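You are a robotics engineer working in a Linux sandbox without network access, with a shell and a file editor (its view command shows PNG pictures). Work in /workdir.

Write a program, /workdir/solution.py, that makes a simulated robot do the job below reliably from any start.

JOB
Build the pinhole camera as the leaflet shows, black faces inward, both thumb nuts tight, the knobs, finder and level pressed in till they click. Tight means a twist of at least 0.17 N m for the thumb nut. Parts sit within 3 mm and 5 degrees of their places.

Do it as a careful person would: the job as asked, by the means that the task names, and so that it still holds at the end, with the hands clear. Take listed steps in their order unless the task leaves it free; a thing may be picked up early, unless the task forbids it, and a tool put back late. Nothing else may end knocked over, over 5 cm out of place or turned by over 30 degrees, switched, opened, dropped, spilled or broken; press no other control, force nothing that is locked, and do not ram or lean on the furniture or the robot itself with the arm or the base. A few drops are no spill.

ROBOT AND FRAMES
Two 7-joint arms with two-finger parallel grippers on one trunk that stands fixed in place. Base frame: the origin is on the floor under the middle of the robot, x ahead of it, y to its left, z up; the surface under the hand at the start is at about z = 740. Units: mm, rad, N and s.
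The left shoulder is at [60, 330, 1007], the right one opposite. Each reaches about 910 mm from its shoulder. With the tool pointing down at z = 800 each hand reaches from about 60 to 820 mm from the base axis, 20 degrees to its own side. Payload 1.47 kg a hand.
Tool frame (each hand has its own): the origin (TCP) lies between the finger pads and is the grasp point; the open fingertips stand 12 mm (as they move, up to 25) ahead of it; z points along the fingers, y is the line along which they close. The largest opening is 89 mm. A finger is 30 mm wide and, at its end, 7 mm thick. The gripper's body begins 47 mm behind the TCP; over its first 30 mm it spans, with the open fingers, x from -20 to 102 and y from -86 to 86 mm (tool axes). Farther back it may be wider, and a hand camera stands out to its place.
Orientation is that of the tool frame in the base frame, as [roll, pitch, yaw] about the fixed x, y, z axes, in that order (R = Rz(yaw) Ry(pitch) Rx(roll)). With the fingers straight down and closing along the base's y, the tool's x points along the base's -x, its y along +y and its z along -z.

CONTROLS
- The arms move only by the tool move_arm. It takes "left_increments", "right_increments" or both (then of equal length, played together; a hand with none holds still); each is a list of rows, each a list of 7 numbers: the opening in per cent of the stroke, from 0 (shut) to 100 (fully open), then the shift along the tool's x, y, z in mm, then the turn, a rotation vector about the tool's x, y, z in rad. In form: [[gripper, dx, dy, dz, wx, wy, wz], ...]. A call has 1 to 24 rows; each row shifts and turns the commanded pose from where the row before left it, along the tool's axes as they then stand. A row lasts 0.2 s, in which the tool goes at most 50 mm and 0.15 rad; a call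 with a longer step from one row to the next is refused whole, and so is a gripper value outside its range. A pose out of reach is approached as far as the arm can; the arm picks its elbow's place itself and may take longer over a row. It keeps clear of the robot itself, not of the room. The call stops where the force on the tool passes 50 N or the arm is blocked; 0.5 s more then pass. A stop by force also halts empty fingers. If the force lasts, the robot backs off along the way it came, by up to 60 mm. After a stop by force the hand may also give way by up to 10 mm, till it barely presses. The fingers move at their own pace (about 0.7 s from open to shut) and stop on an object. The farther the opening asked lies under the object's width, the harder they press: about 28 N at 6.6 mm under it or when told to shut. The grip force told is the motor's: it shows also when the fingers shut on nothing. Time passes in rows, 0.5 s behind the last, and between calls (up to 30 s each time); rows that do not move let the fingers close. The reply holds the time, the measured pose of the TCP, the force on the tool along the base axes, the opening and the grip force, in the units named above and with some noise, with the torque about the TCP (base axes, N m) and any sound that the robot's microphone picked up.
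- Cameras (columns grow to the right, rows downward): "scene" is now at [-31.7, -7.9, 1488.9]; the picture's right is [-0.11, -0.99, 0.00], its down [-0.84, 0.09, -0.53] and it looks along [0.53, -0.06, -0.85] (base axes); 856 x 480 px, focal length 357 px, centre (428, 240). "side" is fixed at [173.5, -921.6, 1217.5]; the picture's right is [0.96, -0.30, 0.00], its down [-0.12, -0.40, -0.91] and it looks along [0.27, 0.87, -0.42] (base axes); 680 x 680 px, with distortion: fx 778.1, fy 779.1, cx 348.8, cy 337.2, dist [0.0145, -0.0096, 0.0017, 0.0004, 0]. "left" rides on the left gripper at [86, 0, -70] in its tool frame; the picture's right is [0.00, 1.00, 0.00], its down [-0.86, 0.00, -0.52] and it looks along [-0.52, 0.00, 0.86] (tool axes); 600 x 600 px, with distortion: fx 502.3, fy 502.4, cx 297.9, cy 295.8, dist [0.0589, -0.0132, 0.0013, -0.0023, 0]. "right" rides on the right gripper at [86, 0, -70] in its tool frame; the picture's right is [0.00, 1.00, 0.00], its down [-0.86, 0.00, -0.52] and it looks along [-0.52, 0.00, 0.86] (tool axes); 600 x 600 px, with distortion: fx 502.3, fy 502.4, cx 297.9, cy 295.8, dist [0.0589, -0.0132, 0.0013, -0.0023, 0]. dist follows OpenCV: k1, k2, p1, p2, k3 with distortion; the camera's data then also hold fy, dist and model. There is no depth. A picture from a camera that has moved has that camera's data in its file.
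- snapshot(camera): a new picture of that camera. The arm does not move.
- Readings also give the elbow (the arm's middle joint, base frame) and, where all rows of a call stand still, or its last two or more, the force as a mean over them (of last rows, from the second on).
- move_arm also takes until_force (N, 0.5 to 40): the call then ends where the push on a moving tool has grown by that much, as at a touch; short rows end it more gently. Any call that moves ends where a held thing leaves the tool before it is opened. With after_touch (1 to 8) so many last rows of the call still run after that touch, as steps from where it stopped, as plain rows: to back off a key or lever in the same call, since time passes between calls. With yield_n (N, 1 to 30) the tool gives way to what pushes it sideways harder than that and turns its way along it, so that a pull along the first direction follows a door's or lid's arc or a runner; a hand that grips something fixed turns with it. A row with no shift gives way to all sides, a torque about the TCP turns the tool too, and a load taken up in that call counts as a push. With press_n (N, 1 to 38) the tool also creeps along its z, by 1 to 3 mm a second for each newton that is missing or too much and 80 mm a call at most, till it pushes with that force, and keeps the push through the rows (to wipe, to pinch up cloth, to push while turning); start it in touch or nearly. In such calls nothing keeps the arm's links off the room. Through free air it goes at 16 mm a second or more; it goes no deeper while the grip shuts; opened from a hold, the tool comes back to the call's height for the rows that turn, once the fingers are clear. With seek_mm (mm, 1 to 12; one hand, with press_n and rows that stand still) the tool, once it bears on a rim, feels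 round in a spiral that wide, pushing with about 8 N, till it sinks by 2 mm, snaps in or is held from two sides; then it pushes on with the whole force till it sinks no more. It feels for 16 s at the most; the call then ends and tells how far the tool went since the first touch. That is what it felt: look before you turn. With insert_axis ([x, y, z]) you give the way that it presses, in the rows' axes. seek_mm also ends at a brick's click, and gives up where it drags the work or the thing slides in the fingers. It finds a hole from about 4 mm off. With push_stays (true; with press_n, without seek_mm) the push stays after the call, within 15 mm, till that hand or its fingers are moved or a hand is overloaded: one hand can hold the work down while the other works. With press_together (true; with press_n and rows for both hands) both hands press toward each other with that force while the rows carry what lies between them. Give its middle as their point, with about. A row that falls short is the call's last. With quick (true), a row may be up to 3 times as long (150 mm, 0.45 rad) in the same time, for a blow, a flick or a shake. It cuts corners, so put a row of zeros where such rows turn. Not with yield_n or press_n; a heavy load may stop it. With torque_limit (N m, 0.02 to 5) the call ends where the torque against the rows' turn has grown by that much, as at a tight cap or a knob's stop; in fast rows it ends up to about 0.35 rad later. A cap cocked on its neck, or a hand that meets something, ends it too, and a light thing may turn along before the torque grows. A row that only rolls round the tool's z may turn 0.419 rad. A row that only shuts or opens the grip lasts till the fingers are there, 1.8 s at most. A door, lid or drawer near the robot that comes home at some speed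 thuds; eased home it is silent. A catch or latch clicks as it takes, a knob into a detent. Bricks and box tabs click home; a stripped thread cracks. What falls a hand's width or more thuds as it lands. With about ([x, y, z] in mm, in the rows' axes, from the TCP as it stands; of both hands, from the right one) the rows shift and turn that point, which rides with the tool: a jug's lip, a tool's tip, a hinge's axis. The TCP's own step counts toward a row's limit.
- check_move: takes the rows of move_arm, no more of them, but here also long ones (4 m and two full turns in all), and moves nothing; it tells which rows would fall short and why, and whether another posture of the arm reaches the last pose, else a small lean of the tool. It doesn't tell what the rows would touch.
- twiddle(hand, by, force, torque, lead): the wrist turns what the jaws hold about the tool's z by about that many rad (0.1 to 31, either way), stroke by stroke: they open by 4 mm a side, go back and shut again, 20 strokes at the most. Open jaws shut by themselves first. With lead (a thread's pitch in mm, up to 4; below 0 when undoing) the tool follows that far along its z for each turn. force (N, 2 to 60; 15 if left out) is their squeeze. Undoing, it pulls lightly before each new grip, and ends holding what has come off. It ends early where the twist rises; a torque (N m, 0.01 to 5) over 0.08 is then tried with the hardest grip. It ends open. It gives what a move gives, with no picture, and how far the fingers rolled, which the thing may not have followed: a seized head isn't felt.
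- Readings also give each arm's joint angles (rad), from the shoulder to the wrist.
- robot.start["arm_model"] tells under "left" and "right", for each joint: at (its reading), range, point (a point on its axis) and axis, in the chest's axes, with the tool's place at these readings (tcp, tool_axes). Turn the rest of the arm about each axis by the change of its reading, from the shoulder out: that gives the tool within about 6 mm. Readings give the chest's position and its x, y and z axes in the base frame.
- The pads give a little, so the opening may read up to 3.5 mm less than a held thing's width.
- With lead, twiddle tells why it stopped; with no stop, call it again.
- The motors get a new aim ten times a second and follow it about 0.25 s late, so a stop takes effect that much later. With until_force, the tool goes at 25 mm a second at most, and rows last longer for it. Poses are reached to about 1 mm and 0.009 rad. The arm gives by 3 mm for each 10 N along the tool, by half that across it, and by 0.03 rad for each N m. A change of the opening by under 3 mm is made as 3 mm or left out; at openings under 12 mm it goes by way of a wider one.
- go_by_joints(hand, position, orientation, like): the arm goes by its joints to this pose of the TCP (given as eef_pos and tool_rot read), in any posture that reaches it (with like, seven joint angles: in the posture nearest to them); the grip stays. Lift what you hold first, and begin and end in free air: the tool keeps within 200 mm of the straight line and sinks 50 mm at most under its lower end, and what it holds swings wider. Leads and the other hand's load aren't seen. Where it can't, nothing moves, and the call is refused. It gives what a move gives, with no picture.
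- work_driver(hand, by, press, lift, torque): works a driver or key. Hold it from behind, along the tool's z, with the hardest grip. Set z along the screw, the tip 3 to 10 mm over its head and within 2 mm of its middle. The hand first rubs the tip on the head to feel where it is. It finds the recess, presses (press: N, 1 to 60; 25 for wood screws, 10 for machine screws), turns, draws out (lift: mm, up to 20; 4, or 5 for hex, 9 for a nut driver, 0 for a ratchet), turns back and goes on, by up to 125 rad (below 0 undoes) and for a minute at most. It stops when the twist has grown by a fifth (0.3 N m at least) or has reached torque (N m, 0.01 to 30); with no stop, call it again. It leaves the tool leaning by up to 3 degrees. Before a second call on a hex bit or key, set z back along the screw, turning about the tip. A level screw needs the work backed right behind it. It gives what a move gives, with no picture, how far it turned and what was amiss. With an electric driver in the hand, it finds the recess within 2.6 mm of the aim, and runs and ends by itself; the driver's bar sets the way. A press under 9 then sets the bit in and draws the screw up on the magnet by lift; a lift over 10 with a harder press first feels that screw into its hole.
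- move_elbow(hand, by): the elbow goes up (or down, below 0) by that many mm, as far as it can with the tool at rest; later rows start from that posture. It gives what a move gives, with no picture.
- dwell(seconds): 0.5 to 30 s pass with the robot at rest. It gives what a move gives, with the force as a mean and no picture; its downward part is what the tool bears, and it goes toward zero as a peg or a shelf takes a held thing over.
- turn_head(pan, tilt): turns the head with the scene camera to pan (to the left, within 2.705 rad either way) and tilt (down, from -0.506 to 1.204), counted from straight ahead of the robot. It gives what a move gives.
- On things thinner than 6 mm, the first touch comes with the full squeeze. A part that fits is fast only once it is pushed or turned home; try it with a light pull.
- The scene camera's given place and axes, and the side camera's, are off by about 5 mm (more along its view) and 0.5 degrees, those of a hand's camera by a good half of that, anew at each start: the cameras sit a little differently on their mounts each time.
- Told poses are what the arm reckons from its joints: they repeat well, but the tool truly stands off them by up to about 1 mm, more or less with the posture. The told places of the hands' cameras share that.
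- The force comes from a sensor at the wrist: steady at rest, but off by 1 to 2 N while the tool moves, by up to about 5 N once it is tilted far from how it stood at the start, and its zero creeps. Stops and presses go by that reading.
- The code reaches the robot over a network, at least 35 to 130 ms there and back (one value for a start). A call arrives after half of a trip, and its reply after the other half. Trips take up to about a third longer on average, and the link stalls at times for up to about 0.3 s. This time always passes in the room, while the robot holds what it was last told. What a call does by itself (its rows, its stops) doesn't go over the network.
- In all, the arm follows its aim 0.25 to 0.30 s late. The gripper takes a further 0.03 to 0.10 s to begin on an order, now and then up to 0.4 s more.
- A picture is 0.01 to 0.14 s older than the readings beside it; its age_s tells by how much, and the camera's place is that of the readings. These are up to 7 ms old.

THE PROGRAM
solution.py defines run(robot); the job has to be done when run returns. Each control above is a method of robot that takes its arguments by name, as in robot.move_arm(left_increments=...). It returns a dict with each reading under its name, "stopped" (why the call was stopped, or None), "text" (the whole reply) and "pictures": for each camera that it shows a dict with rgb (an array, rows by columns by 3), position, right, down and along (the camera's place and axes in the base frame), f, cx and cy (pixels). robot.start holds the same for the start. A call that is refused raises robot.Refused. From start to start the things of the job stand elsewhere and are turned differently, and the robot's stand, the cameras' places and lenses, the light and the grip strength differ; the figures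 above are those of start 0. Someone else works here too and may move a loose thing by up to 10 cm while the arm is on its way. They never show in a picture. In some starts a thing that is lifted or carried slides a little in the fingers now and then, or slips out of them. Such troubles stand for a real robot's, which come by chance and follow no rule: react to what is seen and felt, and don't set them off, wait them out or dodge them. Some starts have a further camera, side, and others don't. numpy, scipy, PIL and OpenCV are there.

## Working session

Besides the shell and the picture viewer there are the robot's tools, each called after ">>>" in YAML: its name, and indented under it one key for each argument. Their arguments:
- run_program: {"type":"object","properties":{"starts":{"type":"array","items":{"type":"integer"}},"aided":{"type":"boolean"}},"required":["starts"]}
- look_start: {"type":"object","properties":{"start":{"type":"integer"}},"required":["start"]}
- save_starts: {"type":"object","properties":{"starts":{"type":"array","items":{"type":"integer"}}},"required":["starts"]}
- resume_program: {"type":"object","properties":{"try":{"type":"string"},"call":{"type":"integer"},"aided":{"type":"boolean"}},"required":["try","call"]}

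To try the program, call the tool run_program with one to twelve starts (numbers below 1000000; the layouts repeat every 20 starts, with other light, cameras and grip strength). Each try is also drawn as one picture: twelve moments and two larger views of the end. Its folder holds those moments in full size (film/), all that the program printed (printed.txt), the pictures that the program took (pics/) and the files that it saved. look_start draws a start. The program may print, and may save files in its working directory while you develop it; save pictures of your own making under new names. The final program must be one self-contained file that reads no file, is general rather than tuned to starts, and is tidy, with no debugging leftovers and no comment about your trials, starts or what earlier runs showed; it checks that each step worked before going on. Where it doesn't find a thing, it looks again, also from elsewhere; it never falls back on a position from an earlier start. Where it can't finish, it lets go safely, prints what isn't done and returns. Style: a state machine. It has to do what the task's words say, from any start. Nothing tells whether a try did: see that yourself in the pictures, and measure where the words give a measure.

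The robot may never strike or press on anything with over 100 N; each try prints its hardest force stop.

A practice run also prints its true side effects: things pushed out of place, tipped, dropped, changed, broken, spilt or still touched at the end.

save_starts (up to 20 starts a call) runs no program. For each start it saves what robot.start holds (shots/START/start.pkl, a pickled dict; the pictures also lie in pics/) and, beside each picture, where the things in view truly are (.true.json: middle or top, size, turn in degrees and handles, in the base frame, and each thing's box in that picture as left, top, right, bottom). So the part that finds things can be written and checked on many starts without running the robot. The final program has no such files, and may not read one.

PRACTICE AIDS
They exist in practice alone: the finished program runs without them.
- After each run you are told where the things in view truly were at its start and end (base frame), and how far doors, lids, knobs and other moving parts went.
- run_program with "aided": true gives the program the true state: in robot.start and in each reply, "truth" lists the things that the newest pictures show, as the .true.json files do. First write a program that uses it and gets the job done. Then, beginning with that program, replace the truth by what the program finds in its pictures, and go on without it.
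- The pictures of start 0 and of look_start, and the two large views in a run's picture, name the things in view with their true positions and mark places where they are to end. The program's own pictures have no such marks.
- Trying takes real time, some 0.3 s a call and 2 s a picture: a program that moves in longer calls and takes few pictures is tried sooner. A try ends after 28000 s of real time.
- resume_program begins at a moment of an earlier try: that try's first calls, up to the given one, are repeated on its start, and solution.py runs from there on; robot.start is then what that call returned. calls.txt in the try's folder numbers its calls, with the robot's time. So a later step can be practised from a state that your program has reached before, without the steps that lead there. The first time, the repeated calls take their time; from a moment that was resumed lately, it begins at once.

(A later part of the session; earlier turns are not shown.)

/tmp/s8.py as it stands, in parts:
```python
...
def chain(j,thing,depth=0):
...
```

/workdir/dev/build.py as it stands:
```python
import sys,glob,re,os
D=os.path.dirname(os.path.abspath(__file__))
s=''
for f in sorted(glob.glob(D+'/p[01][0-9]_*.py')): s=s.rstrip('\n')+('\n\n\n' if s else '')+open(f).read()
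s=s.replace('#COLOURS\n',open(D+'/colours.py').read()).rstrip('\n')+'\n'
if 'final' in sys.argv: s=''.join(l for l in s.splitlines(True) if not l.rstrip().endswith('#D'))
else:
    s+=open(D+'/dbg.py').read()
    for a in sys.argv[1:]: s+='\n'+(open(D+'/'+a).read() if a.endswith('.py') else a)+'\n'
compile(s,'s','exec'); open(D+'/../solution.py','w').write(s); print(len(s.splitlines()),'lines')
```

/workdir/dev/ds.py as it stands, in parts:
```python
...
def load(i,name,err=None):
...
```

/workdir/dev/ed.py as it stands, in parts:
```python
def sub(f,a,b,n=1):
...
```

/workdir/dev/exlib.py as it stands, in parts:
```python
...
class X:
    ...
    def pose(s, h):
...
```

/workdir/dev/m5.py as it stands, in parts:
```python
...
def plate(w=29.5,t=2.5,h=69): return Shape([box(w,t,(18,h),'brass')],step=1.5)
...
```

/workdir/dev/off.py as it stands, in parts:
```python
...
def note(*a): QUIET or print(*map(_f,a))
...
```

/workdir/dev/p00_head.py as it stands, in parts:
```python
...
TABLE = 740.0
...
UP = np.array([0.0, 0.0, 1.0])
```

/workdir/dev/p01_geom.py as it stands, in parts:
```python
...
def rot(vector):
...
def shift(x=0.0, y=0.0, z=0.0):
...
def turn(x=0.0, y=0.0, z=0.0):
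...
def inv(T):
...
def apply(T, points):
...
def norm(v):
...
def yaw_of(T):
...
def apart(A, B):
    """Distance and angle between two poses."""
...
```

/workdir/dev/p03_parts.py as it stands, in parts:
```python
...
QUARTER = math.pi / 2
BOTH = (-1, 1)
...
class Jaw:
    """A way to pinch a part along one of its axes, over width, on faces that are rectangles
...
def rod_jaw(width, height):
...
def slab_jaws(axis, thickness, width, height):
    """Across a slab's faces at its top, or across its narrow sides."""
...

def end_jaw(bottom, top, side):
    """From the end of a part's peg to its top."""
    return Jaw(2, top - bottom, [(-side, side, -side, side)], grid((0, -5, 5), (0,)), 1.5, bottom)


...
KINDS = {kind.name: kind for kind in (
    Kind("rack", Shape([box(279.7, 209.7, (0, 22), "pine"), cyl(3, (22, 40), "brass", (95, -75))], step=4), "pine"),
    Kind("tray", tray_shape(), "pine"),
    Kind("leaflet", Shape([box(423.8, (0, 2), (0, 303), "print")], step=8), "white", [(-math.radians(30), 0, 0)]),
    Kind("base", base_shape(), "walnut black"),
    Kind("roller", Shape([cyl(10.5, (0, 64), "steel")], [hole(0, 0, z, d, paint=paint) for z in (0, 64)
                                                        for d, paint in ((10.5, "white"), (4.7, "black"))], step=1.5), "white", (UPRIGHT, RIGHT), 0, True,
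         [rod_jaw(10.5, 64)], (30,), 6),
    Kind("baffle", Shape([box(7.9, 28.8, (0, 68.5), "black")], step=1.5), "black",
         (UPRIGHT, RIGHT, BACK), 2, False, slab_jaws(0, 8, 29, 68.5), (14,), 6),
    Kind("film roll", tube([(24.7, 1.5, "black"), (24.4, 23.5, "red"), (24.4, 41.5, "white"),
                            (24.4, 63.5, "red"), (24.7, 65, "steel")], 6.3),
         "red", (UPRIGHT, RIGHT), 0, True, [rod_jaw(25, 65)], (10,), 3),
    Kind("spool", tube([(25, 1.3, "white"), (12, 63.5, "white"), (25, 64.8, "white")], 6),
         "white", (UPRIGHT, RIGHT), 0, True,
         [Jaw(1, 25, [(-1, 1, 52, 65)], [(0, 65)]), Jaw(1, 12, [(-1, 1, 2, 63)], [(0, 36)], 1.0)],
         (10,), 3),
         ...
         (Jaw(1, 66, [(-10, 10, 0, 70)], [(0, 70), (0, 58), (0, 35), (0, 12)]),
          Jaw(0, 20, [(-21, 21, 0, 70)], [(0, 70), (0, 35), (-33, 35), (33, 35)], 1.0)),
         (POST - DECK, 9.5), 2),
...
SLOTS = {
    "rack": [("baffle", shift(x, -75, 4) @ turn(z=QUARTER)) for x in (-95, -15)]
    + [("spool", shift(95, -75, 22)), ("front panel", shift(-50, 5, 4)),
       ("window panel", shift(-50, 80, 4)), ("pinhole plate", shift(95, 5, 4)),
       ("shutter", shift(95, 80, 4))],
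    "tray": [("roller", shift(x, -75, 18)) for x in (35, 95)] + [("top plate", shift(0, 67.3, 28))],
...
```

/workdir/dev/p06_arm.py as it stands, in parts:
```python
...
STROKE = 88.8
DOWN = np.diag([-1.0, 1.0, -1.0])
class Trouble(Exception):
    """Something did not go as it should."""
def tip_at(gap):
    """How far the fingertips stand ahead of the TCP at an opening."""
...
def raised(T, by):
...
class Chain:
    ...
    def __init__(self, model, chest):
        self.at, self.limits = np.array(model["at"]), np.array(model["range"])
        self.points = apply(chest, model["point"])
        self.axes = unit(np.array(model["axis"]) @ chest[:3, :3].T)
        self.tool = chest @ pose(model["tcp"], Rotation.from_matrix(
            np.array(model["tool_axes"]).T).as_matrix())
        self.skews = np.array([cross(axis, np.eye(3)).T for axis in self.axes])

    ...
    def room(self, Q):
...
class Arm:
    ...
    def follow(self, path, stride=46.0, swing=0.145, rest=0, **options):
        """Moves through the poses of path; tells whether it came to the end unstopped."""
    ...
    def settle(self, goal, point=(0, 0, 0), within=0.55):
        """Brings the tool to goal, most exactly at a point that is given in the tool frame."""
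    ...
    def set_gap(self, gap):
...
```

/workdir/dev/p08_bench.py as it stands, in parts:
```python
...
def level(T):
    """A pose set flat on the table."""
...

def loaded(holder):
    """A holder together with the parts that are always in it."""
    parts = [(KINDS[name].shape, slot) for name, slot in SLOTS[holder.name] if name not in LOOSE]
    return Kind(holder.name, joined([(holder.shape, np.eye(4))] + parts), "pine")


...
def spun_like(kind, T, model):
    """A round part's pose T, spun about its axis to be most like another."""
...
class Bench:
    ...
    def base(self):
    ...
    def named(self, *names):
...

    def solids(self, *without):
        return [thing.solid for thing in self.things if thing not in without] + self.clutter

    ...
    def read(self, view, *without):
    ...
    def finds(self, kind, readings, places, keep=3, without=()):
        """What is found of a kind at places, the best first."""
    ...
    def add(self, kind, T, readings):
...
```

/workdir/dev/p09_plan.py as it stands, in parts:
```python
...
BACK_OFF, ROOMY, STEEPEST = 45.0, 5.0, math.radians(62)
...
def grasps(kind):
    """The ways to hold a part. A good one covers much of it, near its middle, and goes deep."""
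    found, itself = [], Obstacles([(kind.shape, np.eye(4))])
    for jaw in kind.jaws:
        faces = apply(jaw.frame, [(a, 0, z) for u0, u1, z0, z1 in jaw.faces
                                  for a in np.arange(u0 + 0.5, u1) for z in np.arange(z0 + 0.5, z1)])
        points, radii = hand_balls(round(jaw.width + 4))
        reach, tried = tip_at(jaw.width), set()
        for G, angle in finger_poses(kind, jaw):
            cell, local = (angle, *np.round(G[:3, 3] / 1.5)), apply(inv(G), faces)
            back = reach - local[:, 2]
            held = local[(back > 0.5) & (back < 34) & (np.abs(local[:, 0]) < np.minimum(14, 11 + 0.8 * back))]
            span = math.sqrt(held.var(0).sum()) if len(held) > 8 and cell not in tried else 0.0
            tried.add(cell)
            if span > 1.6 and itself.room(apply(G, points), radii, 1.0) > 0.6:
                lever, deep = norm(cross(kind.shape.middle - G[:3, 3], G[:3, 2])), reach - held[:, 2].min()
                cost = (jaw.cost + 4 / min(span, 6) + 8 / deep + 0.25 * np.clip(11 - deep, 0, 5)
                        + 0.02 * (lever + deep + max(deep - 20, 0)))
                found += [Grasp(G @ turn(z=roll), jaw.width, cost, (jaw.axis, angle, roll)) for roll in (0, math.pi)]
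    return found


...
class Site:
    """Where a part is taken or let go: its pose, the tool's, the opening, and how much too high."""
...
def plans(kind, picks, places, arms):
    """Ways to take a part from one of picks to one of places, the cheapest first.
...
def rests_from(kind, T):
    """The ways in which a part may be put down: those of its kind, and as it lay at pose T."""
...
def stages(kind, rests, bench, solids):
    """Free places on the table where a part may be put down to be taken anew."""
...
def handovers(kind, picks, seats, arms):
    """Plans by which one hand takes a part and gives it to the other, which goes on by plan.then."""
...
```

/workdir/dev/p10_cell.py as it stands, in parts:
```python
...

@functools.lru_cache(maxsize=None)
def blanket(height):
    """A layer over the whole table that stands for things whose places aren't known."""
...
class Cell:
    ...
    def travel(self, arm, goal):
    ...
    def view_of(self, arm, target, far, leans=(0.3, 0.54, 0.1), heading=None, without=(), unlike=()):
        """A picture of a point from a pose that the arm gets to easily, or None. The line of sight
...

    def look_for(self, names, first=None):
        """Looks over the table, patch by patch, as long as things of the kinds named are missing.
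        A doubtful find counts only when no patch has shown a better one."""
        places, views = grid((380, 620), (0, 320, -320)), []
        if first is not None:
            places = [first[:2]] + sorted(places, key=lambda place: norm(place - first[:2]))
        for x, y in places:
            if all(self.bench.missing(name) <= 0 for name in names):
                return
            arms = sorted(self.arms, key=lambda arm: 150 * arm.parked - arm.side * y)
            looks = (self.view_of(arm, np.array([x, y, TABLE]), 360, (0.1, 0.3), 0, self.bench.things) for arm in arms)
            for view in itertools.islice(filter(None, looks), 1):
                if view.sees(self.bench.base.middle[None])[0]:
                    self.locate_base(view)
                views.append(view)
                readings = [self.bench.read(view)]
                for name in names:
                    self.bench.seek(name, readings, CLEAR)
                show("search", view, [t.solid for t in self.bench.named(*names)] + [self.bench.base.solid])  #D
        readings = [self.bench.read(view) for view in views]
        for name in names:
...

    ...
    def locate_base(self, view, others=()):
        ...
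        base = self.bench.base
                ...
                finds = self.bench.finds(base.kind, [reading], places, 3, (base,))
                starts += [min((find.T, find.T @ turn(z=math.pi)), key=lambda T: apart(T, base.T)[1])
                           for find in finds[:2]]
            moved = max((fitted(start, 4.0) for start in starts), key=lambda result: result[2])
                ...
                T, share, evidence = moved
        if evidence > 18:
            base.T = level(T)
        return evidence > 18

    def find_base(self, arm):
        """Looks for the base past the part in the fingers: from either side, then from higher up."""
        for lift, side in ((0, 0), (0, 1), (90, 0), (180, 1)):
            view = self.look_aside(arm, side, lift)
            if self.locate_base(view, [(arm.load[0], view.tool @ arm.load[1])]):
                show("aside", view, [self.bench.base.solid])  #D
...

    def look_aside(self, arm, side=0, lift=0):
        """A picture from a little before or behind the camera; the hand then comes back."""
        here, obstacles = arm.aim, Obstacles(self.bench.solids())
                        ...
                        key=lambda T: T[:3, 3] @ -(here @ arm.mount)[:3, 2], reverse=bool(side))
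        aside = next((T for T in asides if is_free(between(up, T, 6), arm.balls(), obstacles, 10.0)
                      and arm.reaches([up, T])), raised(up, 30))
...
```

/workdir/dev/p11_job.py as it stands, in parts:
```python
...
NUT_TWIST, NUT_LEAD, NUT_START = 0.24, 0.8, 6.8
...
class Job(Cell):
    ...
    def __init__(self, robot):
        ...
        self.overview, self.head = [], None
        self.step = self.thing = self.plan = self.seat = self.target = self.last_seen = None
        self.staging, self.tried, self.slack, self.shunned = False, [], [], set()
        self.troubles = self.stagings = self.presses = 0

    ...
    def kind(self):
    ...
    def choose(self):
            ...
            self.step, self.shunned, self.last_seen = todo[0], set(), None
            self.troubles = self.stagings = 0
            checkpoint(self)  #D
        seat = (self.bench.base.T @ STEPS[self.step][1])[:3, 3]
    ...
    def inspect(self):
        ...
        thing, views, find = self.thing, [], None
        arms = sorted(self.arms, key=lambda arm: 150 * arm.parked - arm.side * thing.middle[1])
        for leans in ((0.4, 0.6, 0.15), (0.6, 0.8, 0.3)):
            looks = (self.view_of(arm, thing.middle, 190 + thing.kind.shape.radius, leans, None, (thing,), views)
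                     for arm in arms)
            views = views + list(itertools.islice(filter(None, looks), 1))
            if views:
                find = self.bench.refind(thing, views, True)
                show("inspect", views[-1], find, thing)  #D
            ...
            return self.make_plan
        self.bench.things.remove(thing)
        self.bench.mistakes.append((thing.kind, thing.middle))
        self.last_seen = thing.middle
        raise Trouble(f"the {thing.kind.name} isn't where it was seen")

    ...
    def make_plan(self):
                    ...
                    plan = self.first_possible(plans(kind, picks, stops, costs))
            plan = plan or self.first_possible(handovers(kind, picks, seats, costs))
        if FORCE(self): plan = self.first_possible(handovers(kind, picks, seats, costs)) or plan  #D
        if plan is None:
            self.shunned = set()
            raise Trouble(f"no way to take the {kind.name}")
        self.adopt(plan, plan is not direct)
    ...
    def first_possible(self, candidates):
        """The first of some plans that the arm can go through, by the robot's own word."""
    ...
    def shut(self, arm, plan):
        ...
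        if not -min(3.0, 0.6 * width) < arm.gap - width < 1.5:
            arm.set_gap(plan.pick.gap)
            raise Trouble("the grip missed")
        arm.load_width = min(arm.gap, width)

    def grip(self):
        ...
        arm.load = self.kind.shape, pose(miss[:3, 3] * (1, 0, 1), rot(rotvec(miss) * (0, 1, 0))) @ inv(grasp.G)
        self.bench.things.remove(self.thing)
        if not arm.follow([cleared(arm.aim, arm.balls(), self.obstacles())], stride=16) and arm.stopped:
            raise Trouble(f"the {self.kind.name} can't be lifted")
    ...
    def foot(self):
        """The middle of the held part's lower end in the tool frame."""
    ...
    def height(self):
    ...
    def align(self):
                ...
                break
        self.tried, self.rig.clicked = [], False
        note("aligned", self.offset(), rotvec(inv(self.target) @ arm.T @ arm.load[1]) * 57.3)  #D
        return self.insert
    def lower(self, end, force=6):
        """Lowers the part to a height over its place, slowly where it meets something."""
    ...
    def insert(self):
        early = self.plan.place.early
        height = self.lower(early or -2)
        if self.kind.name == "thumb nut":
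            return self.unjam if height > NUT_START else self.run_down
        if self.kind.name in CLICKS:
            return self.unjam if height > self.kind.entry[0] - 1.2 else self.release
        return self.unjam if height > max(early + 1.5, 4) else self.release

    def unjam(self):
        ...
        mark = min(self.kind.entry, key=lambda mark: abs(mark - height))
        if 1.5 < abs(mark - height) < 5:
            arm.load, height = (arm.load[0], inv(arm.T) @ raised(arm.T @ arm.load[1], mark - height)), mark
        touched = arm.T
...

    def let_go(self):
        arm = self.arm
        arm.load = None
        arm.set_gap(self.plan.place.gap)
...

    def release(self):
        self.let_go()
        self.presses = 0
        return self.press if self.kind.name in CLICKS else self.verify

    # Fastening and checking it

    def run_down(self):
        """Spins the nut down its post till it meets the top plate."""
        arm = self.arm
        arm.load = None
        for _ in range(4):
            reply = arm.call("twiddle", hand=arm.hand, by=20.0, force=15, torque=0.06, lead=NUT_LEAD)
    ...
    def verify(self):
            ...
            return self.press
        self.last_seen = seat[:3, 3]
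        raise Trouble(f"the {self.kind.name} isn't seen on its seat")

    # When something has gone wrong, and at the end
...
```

```bash
cd /workdir/dev; cat > /tmp/g0.py <<'E'
import sys; sys.path.insert(0,'/workdir/dev')
from off import *
print({k:len(grasps(v)) for k,v in KINDS.items() if v.jaws})
E
python /tmp/g0.py; python - <<'E'
from ed import sub
# --- grasps: nothing wider than the grip may lie between the fingers
sub('p09_plan.py','''            if span > 1.6 and itself.room(apply(G, points), radii, 1.0) > 0.6:''','''            if span > 1.6 and itself.room(apply(G, points), radii, 1.0) > 0.6 and closes(kind.shape, G, jaw.width):''')
sub('p09_plan.py','''@functools.lru_cache(maxsize=None)
def grasps(''','''def closes(shape, G, width):
    """Whether nothing of a part that is wider than width lies between the fingers."""
    x, y, z = apply(inv(G), shape.points).T
    back = tip_at(width) - z
    return not ((back > 0) & (back < 50) & (np.abs(x) < np.minimum(16, 12 + 0.8 * back))
                & (np.abs(y) > width / 2 + 0.7)).any()


@functools.lru_cache(maxsize=None)
def grasps(''')
sub('p03_parts.py','''def end_jaw(bottom, top, side):
    """From the end of a part's peg to its top."""''','''def end_jaw(bottom, top, side):
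    """From end to end, for a part that lies too close to something to be taken by its sides."""''')
sub('p03_parts.py',"[rod_jaw(10.5, 64)]","[rod_jaw(10.5, 64), end_jaw(0, 64, 4)]")
sub('p03_parts.py',"[rod_jaw(25, 65)]","[rod_jaw(25, 65), end_jaw(0, 65, 8)]")
sub('p03_parts.py',"Jaw(1, 12, [(-1, 1, 2, 63)], [(0, 36)], 1.0)],","Jaw(1, 12, [(-1, 1, 2, 63)], [(0, 36)], 1.0),\n          end_jaw(0, 64.8, 8)],")
sub('p03_parts.py',"slab_jaws(0, 8, 29, 68.5), (14,)","(*slab_jaws(0, 8, 29, 68.5), end_jaw(0, 68.5, 4)), (14,)")
sub('p03_parts.py',"(-33, 35), (33, 35)], 1.0)),","(-33, 35), (33, 35)], 1.0), end_jaw(0, 70, 10)),")
# --- arm
sub('p06_arm.py',"""        self.skews = np.array(""","""        self.sense = np.sign(self.axes[6] @ self.tool[:3, 2])
        self.skews = np.array(""")
# --- cell
sub('p10_cell.py','''    def look_for(self, names, first=None):''','''    def handiest_view(self, target, *wishes):
        """As view_of, by the arm that is nearer or at work already, else by the other."""
        arms = sorted(self.arms, key=lambda arm: 150 * arm.parked - arm.side * target[1])
        return next(filter(None, (self.view_of(arm, target, *wishes) for arm in arms)), None)

    def look_for(self, names, first=None):''')
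sub('p10_cell.py','''            arms = sorted(self.arms, key=lambda arm: 150 * arm.parked - arm.side * y)
            looks = (self.view_of(arm, np.array([x, y, TABLE]), 360, (0.1, 0.3), 0, self.bench.things) for arm in arms)
            for view in itertools.islice(filter(None, looks), 1):
''','''            view = self.handiest_view(np.array([x, y, TABLE]), 360, (0.1, 0.3), 0, self.bench.things)
            if view:
''')
sub('p10_cell.py','''        if evidence > 18:
            base.T = level(T)
        return evidence > 18
''','''        if evidence > (18 if share > 0.42 else 30):
            base.T = level(T)
        return evidence > 18

    def locate_holder(self, thing):
        """Finds anew the holder that a part stands in; the parts in it go with it."""
        bench = self.bench
        holder = bench.holder_of(thing)
        group = [holder] + [other for other in bench.things if other.slotted and bench.holder_of(other) is holder]
        view = self.handiest_view(holder.middle, 420, (0.1, 0.3), 0, bench.things)
        for find in bench.finds(holder.kind, [bench.read(view, *group)], [holder.middle], 3, group) if view else ():
            change = level(nearer_way(find.T, holder.T)) @ inv(holder.T)
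            note("holder", holder.kind.name, apply(change, holder.middle) - holder.middle, yaw_of(change) * 57.3, find.merit)  #D
            for each in group:
                each.T = change @ each.T
''')
sub('p10_cell.py','''                starts += [min((find.T, find.T @ turn(z=math.pi)), key=lambda T: apart(T, base.T)[1])
                           for find in finds[:2]]''','''                starts += [nearer_way(find.T, base.T) for find in finds[:2]]''')
sub('p08_bench.py','''def loaded(holder):''','''def nearer_way(T, model):
    """A pose, or the same turned end for end, whichever is more like another."""
    return min((T, T @ turn(z=math.pi)), key=lambda way: apart(way, model)[1])


def loaded(holder):''')
sub('p08_bench.py','''    def solids(self, *without):''','''    def holder_of(self, thing):
        return min(self.named(*SLOTS), key=lambda holder: norm(holder.middle - thing.middle))

    def solids(self, *without):''')
sub('p10_cell.py','''        """Looks for the base past the part in the fingers: from either side, then from higher up."""
        for lift, side in ((0, 0), (0, 1), (90, 0), (180, 1)):
            view = self.look_aside(arm, side, lift)
''','''        """Looks for the base past the part in the fingers: crosswise, from either side, from higher up."""
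        for lift, side, spin in ((50, 0, QUARTER), (0, 0, 0), (0, 1, 0), (90, 0, 0), (180, 1, 0)):
            view = self.look_aside(arm, side, lift, spin)
''')
sub('p10_cell.py','''    def look_aside(self, arm, side=0, lift=0):
        """A picture from a little before or behind the camera; the hand then comes back."""''','''    def look_aside(self, arm, side=0, lift=0, spin=0.0):
        """A picture from a little before or behind the camera, or with the hand spun; it then comes back."""''')
sub('p10_cell.py','''        aside = next((T for T in asides if''','''        if spin:
            asides = [pose(up[:3, 3], rot(k * spin * UP) @ up[:3, :3]) for k in BOTH]
        aside = next((T for T in asides if''')
# --- job
sub('p11_job.py','''        arms = sorted(self.arms, key=lambda arm: 150 * arm.parked - arm.side * thing.middle[1])
        for leans in ((0.4, 0.6, 0.15), (0.6, 0.8, 0.3)):
            looks = (self.view_of(arm, thing.middle, 190 + thing.kind.shape.radius, leans, None, (thing,), views)
                     for arm in arms)
            views = views + list(itertools.islice(filter(None, looks), 1))
            if views:
''','''        if thing.slotted and self.troubles:
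            self.locate_holder(thing)
        for leans in ((0.4, 0.6, 0.15), (0.6, 0.8, 0.3)):
            view = self.handiest_view(thing.middle, 190 + thing.kind.shape.radius, leans, None, (thing,), views)
            if view:
                views.append(view)
''')
sub('p11_job.py','''        self.bench.things.remove(thing)
        self.bench.mistakes.append((thing.kind, thing.middle))
        self.last_seen = thing.middle
''','''        if self.troubles or not thing.slotted:
            self.bench.things.remove(thing)
            self.bench.mistakes.append((thing.kind, thing.middle))
            self.last_seen = thing.middle
''')
sub('p11_job.py','''            plan = plan or self.first_possible(handovers(kind, picks, seats, costs))
''','''            plan = plan or self.first_possible(handovers(kind, picks, seats, costs))
            if plan is None and not self.stagings:
                stops = stages(kind, rests_from(kind, self.thing.T), bench, solids)
                plan = self.first_possible(plans(kind, picks, stops, costs))
''')
sub('p11_job.py','''            arm.set_gap(plan.pick.gap)
            raise Trouble("the grip missed")''','''            arm.set_gap(plan.pick.gap)
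            self.shunned.add(plan.sort)
            raise Trouble("the grip missed")''')
sub('p11_job.py','''        height = self.lower(early or -2)
        if self.kind.name == "thumb nut":
            return self.unjam if height > NUT_START else self.run_down
''','''        height = self.lower(early or -2)
        if self.kind.name == "thumb nut":
            return self.unjam if height > NUT_START else self.start_thread
''')
sub('p11_job.py',"return self.unjam if height > max(early + 1.5, 4) else self.release","return self.unjam if height > max(early + 1.2, 4) else self.release")
sub('p11_job.py','''        if 1.5 < abs(mark - height) < 5:
''','''        if abs(mark - height) > 5 and (self.tried or self.kind.name == "top plate"):
            return self.draw_out
        if 1.5 < abs(mark - height) < 5:
''')
sub('p11_job.py','''    def let_go(self):
        arm = self.arm
''','''    def draw_out(self):
        """Draws out a part that sticks half way, and may have tilted in the fingers, for a new start."""
        arm = self.arm
        self.restarts += 1
        if self.restarts % 4 == 0:
            raise Trouble(f"the {self.kind.name} sticks half way")
        arm.follow([raised(arm.aim, self.kind.entry[0] + 12 - self.height())], stride=6)
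        return self.carry

    def let_go(self):
        arm = self.arm
''')
sub('p11_job.py',"self.troubles = self.stagings = self.presses = 0","self.troubles = self.stagings = self.restarts = self.presses = 0")
sub('p11_job.py',"            self.troubles = self.stagings = 0\n","            self.troubles = self.stagings = self.restarts = 0\n")
sub('p11_job.py','''    def release(self):
        self.let_go()
''','''    def release(self):
        arm = self.arm
        self.plan.place.tool = arm.T
        self.let_go()
''')
sub('p11_job.py','''    def run_down(self):
        """Spins the nut down its post till it meets the top plate."""
        arm = self.arm
        arm.load = None
''','''    def spin(self, wrist, **options):
        """Turns the part in the fingers about its own axis till the wrist stands at an angle."""
        arm, start = self.arm, self.arm.aim
        axis = pose(apply(start, self.foot()))
        angles = np.linspace(0, arm.chain.sense * arm.q[6] - wrist, 19)
        done = arm.follow([axis @ turn(z=angle) @ inv(axis) @ start for angle in angles], **options)
        self.target = spun_like(self.kind, self.target, arm.T @ arm.load[1])
        self.seat = inv(self.bench.base.T) @ self.target
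        return done

    def start_thread(self):
        """Turns the nut back and then on without letting go; a light pull tells whether it has caught."""
        arm = self.arm
        arm.follow([raised(arm.aim, -1)])
        self.spin(-2.6)
        note("back", self.height(), arm.force, self.idle)  #D
        if not self.spin(2.6, torque_limit=0.1):
            self.spin(-2.6)
            return self.unjam
        note("on", self.height(), arm.force)  #D
        for _ in range(5):
            arm.follow([raised(arm.aim, 1)], rest=2)
            note("pull", self.height(), arm.force - self.idle)  #D
            if arm.force[2] < self.idle[2] - 1.5:
                arm.follow([raised(arm.aim, -1)])
                return self.run_down
        self.spin(0)
        return self.unjam

    def run_down(self):
        """Takes the nut by its very middle and spins it down its post till it meets the top plate."""
        arm = self.arm
        middle = apply(arm.T, self.foot())
        arm.load = None
        arm.set_gap(33)
        arm.settle(pose(middle + (3 + tip_at(25)) * UP, rot((yaw_of(arm.T) + math.pi) * UP) @ DOWN))
''')
sub('p11_job.py',"        self.tried, self.rig.clicked = [], False\n","        self.tried, self.rig.clicked, self.idle = [], False, arm.force\n")
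sub('p11_job.py',"self.step = self.thing = self.plan = self.seat = self.target = self.last_seen = None","self.step = self.thing = self.plan = self.seat = self.target = self.last_seen = self.idle = None")
sub('p11_job.py','''        self.last_seen = seat[:3, 3]
        raise Trouble(f"the {self.kind.name} isn't seen on its seat")
''','''        if self.kind.name != "thumb nut" and not self.rig.clicked and self.restarts < 3:
            return self.retake
        self.last_seen = seat[:3, 3]
        raise Trouble(f"the {self.kind.name} isn't seen on its seat")

    def retake(self):
        """Takes a part that hasn't gone home up again, just where it was let go."""
        arm, plan = self.arm, self.plan
        self.restarts += 1
        plan.pick = Site(plan.place.tool @ inv(plan.grasp.G), plan.place.tool, plan.place.gap, 0.0)
        arm.grip = 100 * plan.pick.gap / STROKE
        if not self.travel(arm, plan.pick.tool @ shift(z=-BACK_OFF)):
            raise Trouble(f"no way back to the {self.kind.name}")
        return self.grip
''')
sub('p11_job.py',"        self.bench.things.remove(self.thing)\n        if not arm.follow([cleared","        self.bench.things = [thing for thing in self.bench.things if thing is not self.thing]\n        if not arm.follow([cleared")
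E
python build.py; python /tmp/g0.py; grep -E "CHECKPOINT step 1[128] " ../runs/026_start{45,56,61,62,53}/log.txt | cut -c9-
```

```text
{'roller': 956, 'baffle': 1058, 'film roll': 990, 'spool': 292, 'end block': 2348, 'front panel': 204, 'window panel': 1210, 'pinhole plate': 1010, 'top plate': 2392, 'thumb nut': 2970, 'knob': 3080, 'level': 3760, 'finder': 4592, 'shutter': 1334}
2837 lines
{'roller': 1480, 'baffle': 1614, 'film roll': 1534, 'spool': 790, 'end block': 3340, 'front panel': 204, 'window panel': 1210, 'pinhole plate': 1010, 'top plate': 2392, 'thumb nut': 2970, 'knob': 3078, 'level': 3760, 'finder': 4592, 'shutter': 1334}
026_start45/log.txt:CHECKPOINT step 11 top plate call 353
026_start56/log.txt:CHECKPOINT step 11 top plate call 354
026_start61/log.txt:CHECKPOINT step 11 top plate call 420
026_start61/log.txt:CHECKPOINT step 12 thumb nut call 452
026_start62/log.txt:CHECKPOINT step 11 top plate call 382
026_start62/log.txt:CHECKPOINT step 12 thumb nut call 433
026_start62/log.txt:CHECKPOINT step 18 shutter call 825
026_start53/log.txt:CHECKPOINT step 11 top plate call 606
026_start53/log.txt:CHECKPOINT step 12 thumb nut call 636
026_start53/log.txt:CHECKPOINT step 18 shutter call 1127
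```

```bash
cd /workdir/dev; export OMP_NUM_THREADS=1; ls; wc -l p*.py colours.py; python build.py; wc /workdir/solution.py; ls /workdir/runs | tail -30
```

```text
Tf.pkl
Tt.pkl
base_fit.pkl
build.py
c1.py
c2.py
c3.py
c4.py
colours.py
d1.py
d2.py
dbg.py
ds.py
e1.py
e2.py
ed.py
ex1.py
ex2.py
ex3.py
ex4.py
ex5.py
ex6.py
exlib.py
g1.py
g2.py
g3.py
g4.py
g5.py
g6.py
g7.py
gmm.py
lg.sh
lib0.py
ls.sh
m1.py
m2.py
m3.py
m4.py
m5.py
m6.py
mounts.pkl
mounts0.pkl
off.py
old1
old2
old3
old4
old5
old6
p00_head.py
p01_geom.py
p02_shape.py
p03_parts.py
p04_view.py
p05_find.py
p06_arm.py
p07_route.py
p08_bench.py
p09_plan.py
p10_cell.py
p11_job.py
pv.py
rs.sh
samples.pkl
show.py
st.sh
t1.py
tr1.py
x1.py
    22 p00_head.py
    65 p01_geom.py
   222 p02_shape.py
   221 p03_parts.py
   227 p04_view.py
   289 p05_find.py
   249 p06_arm.py
    68 p07_route.py
   217 p08_bench.py
   279 p09_plan.py
   308 p10_cell.py
   560 p11_job.py
    17 pv.py
    43 colours.py
  2787 total
2837 lines
  2837  17852 143542 /workdir/solution.py
024_start40
024_start41
024_start42
024_start43
024_start44
024_start46
024_start47
024_start48
024_start49
024_start50
024_start51
024_start52
025_start5
026_start45
026_start53
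026_start54
026_start55
026_start56
026_start57
026_start58
026_start59
026_start60
026_start61
026_start62
026_start63
027_start63
028_start62
029_start0
030_start54
031_start54
```

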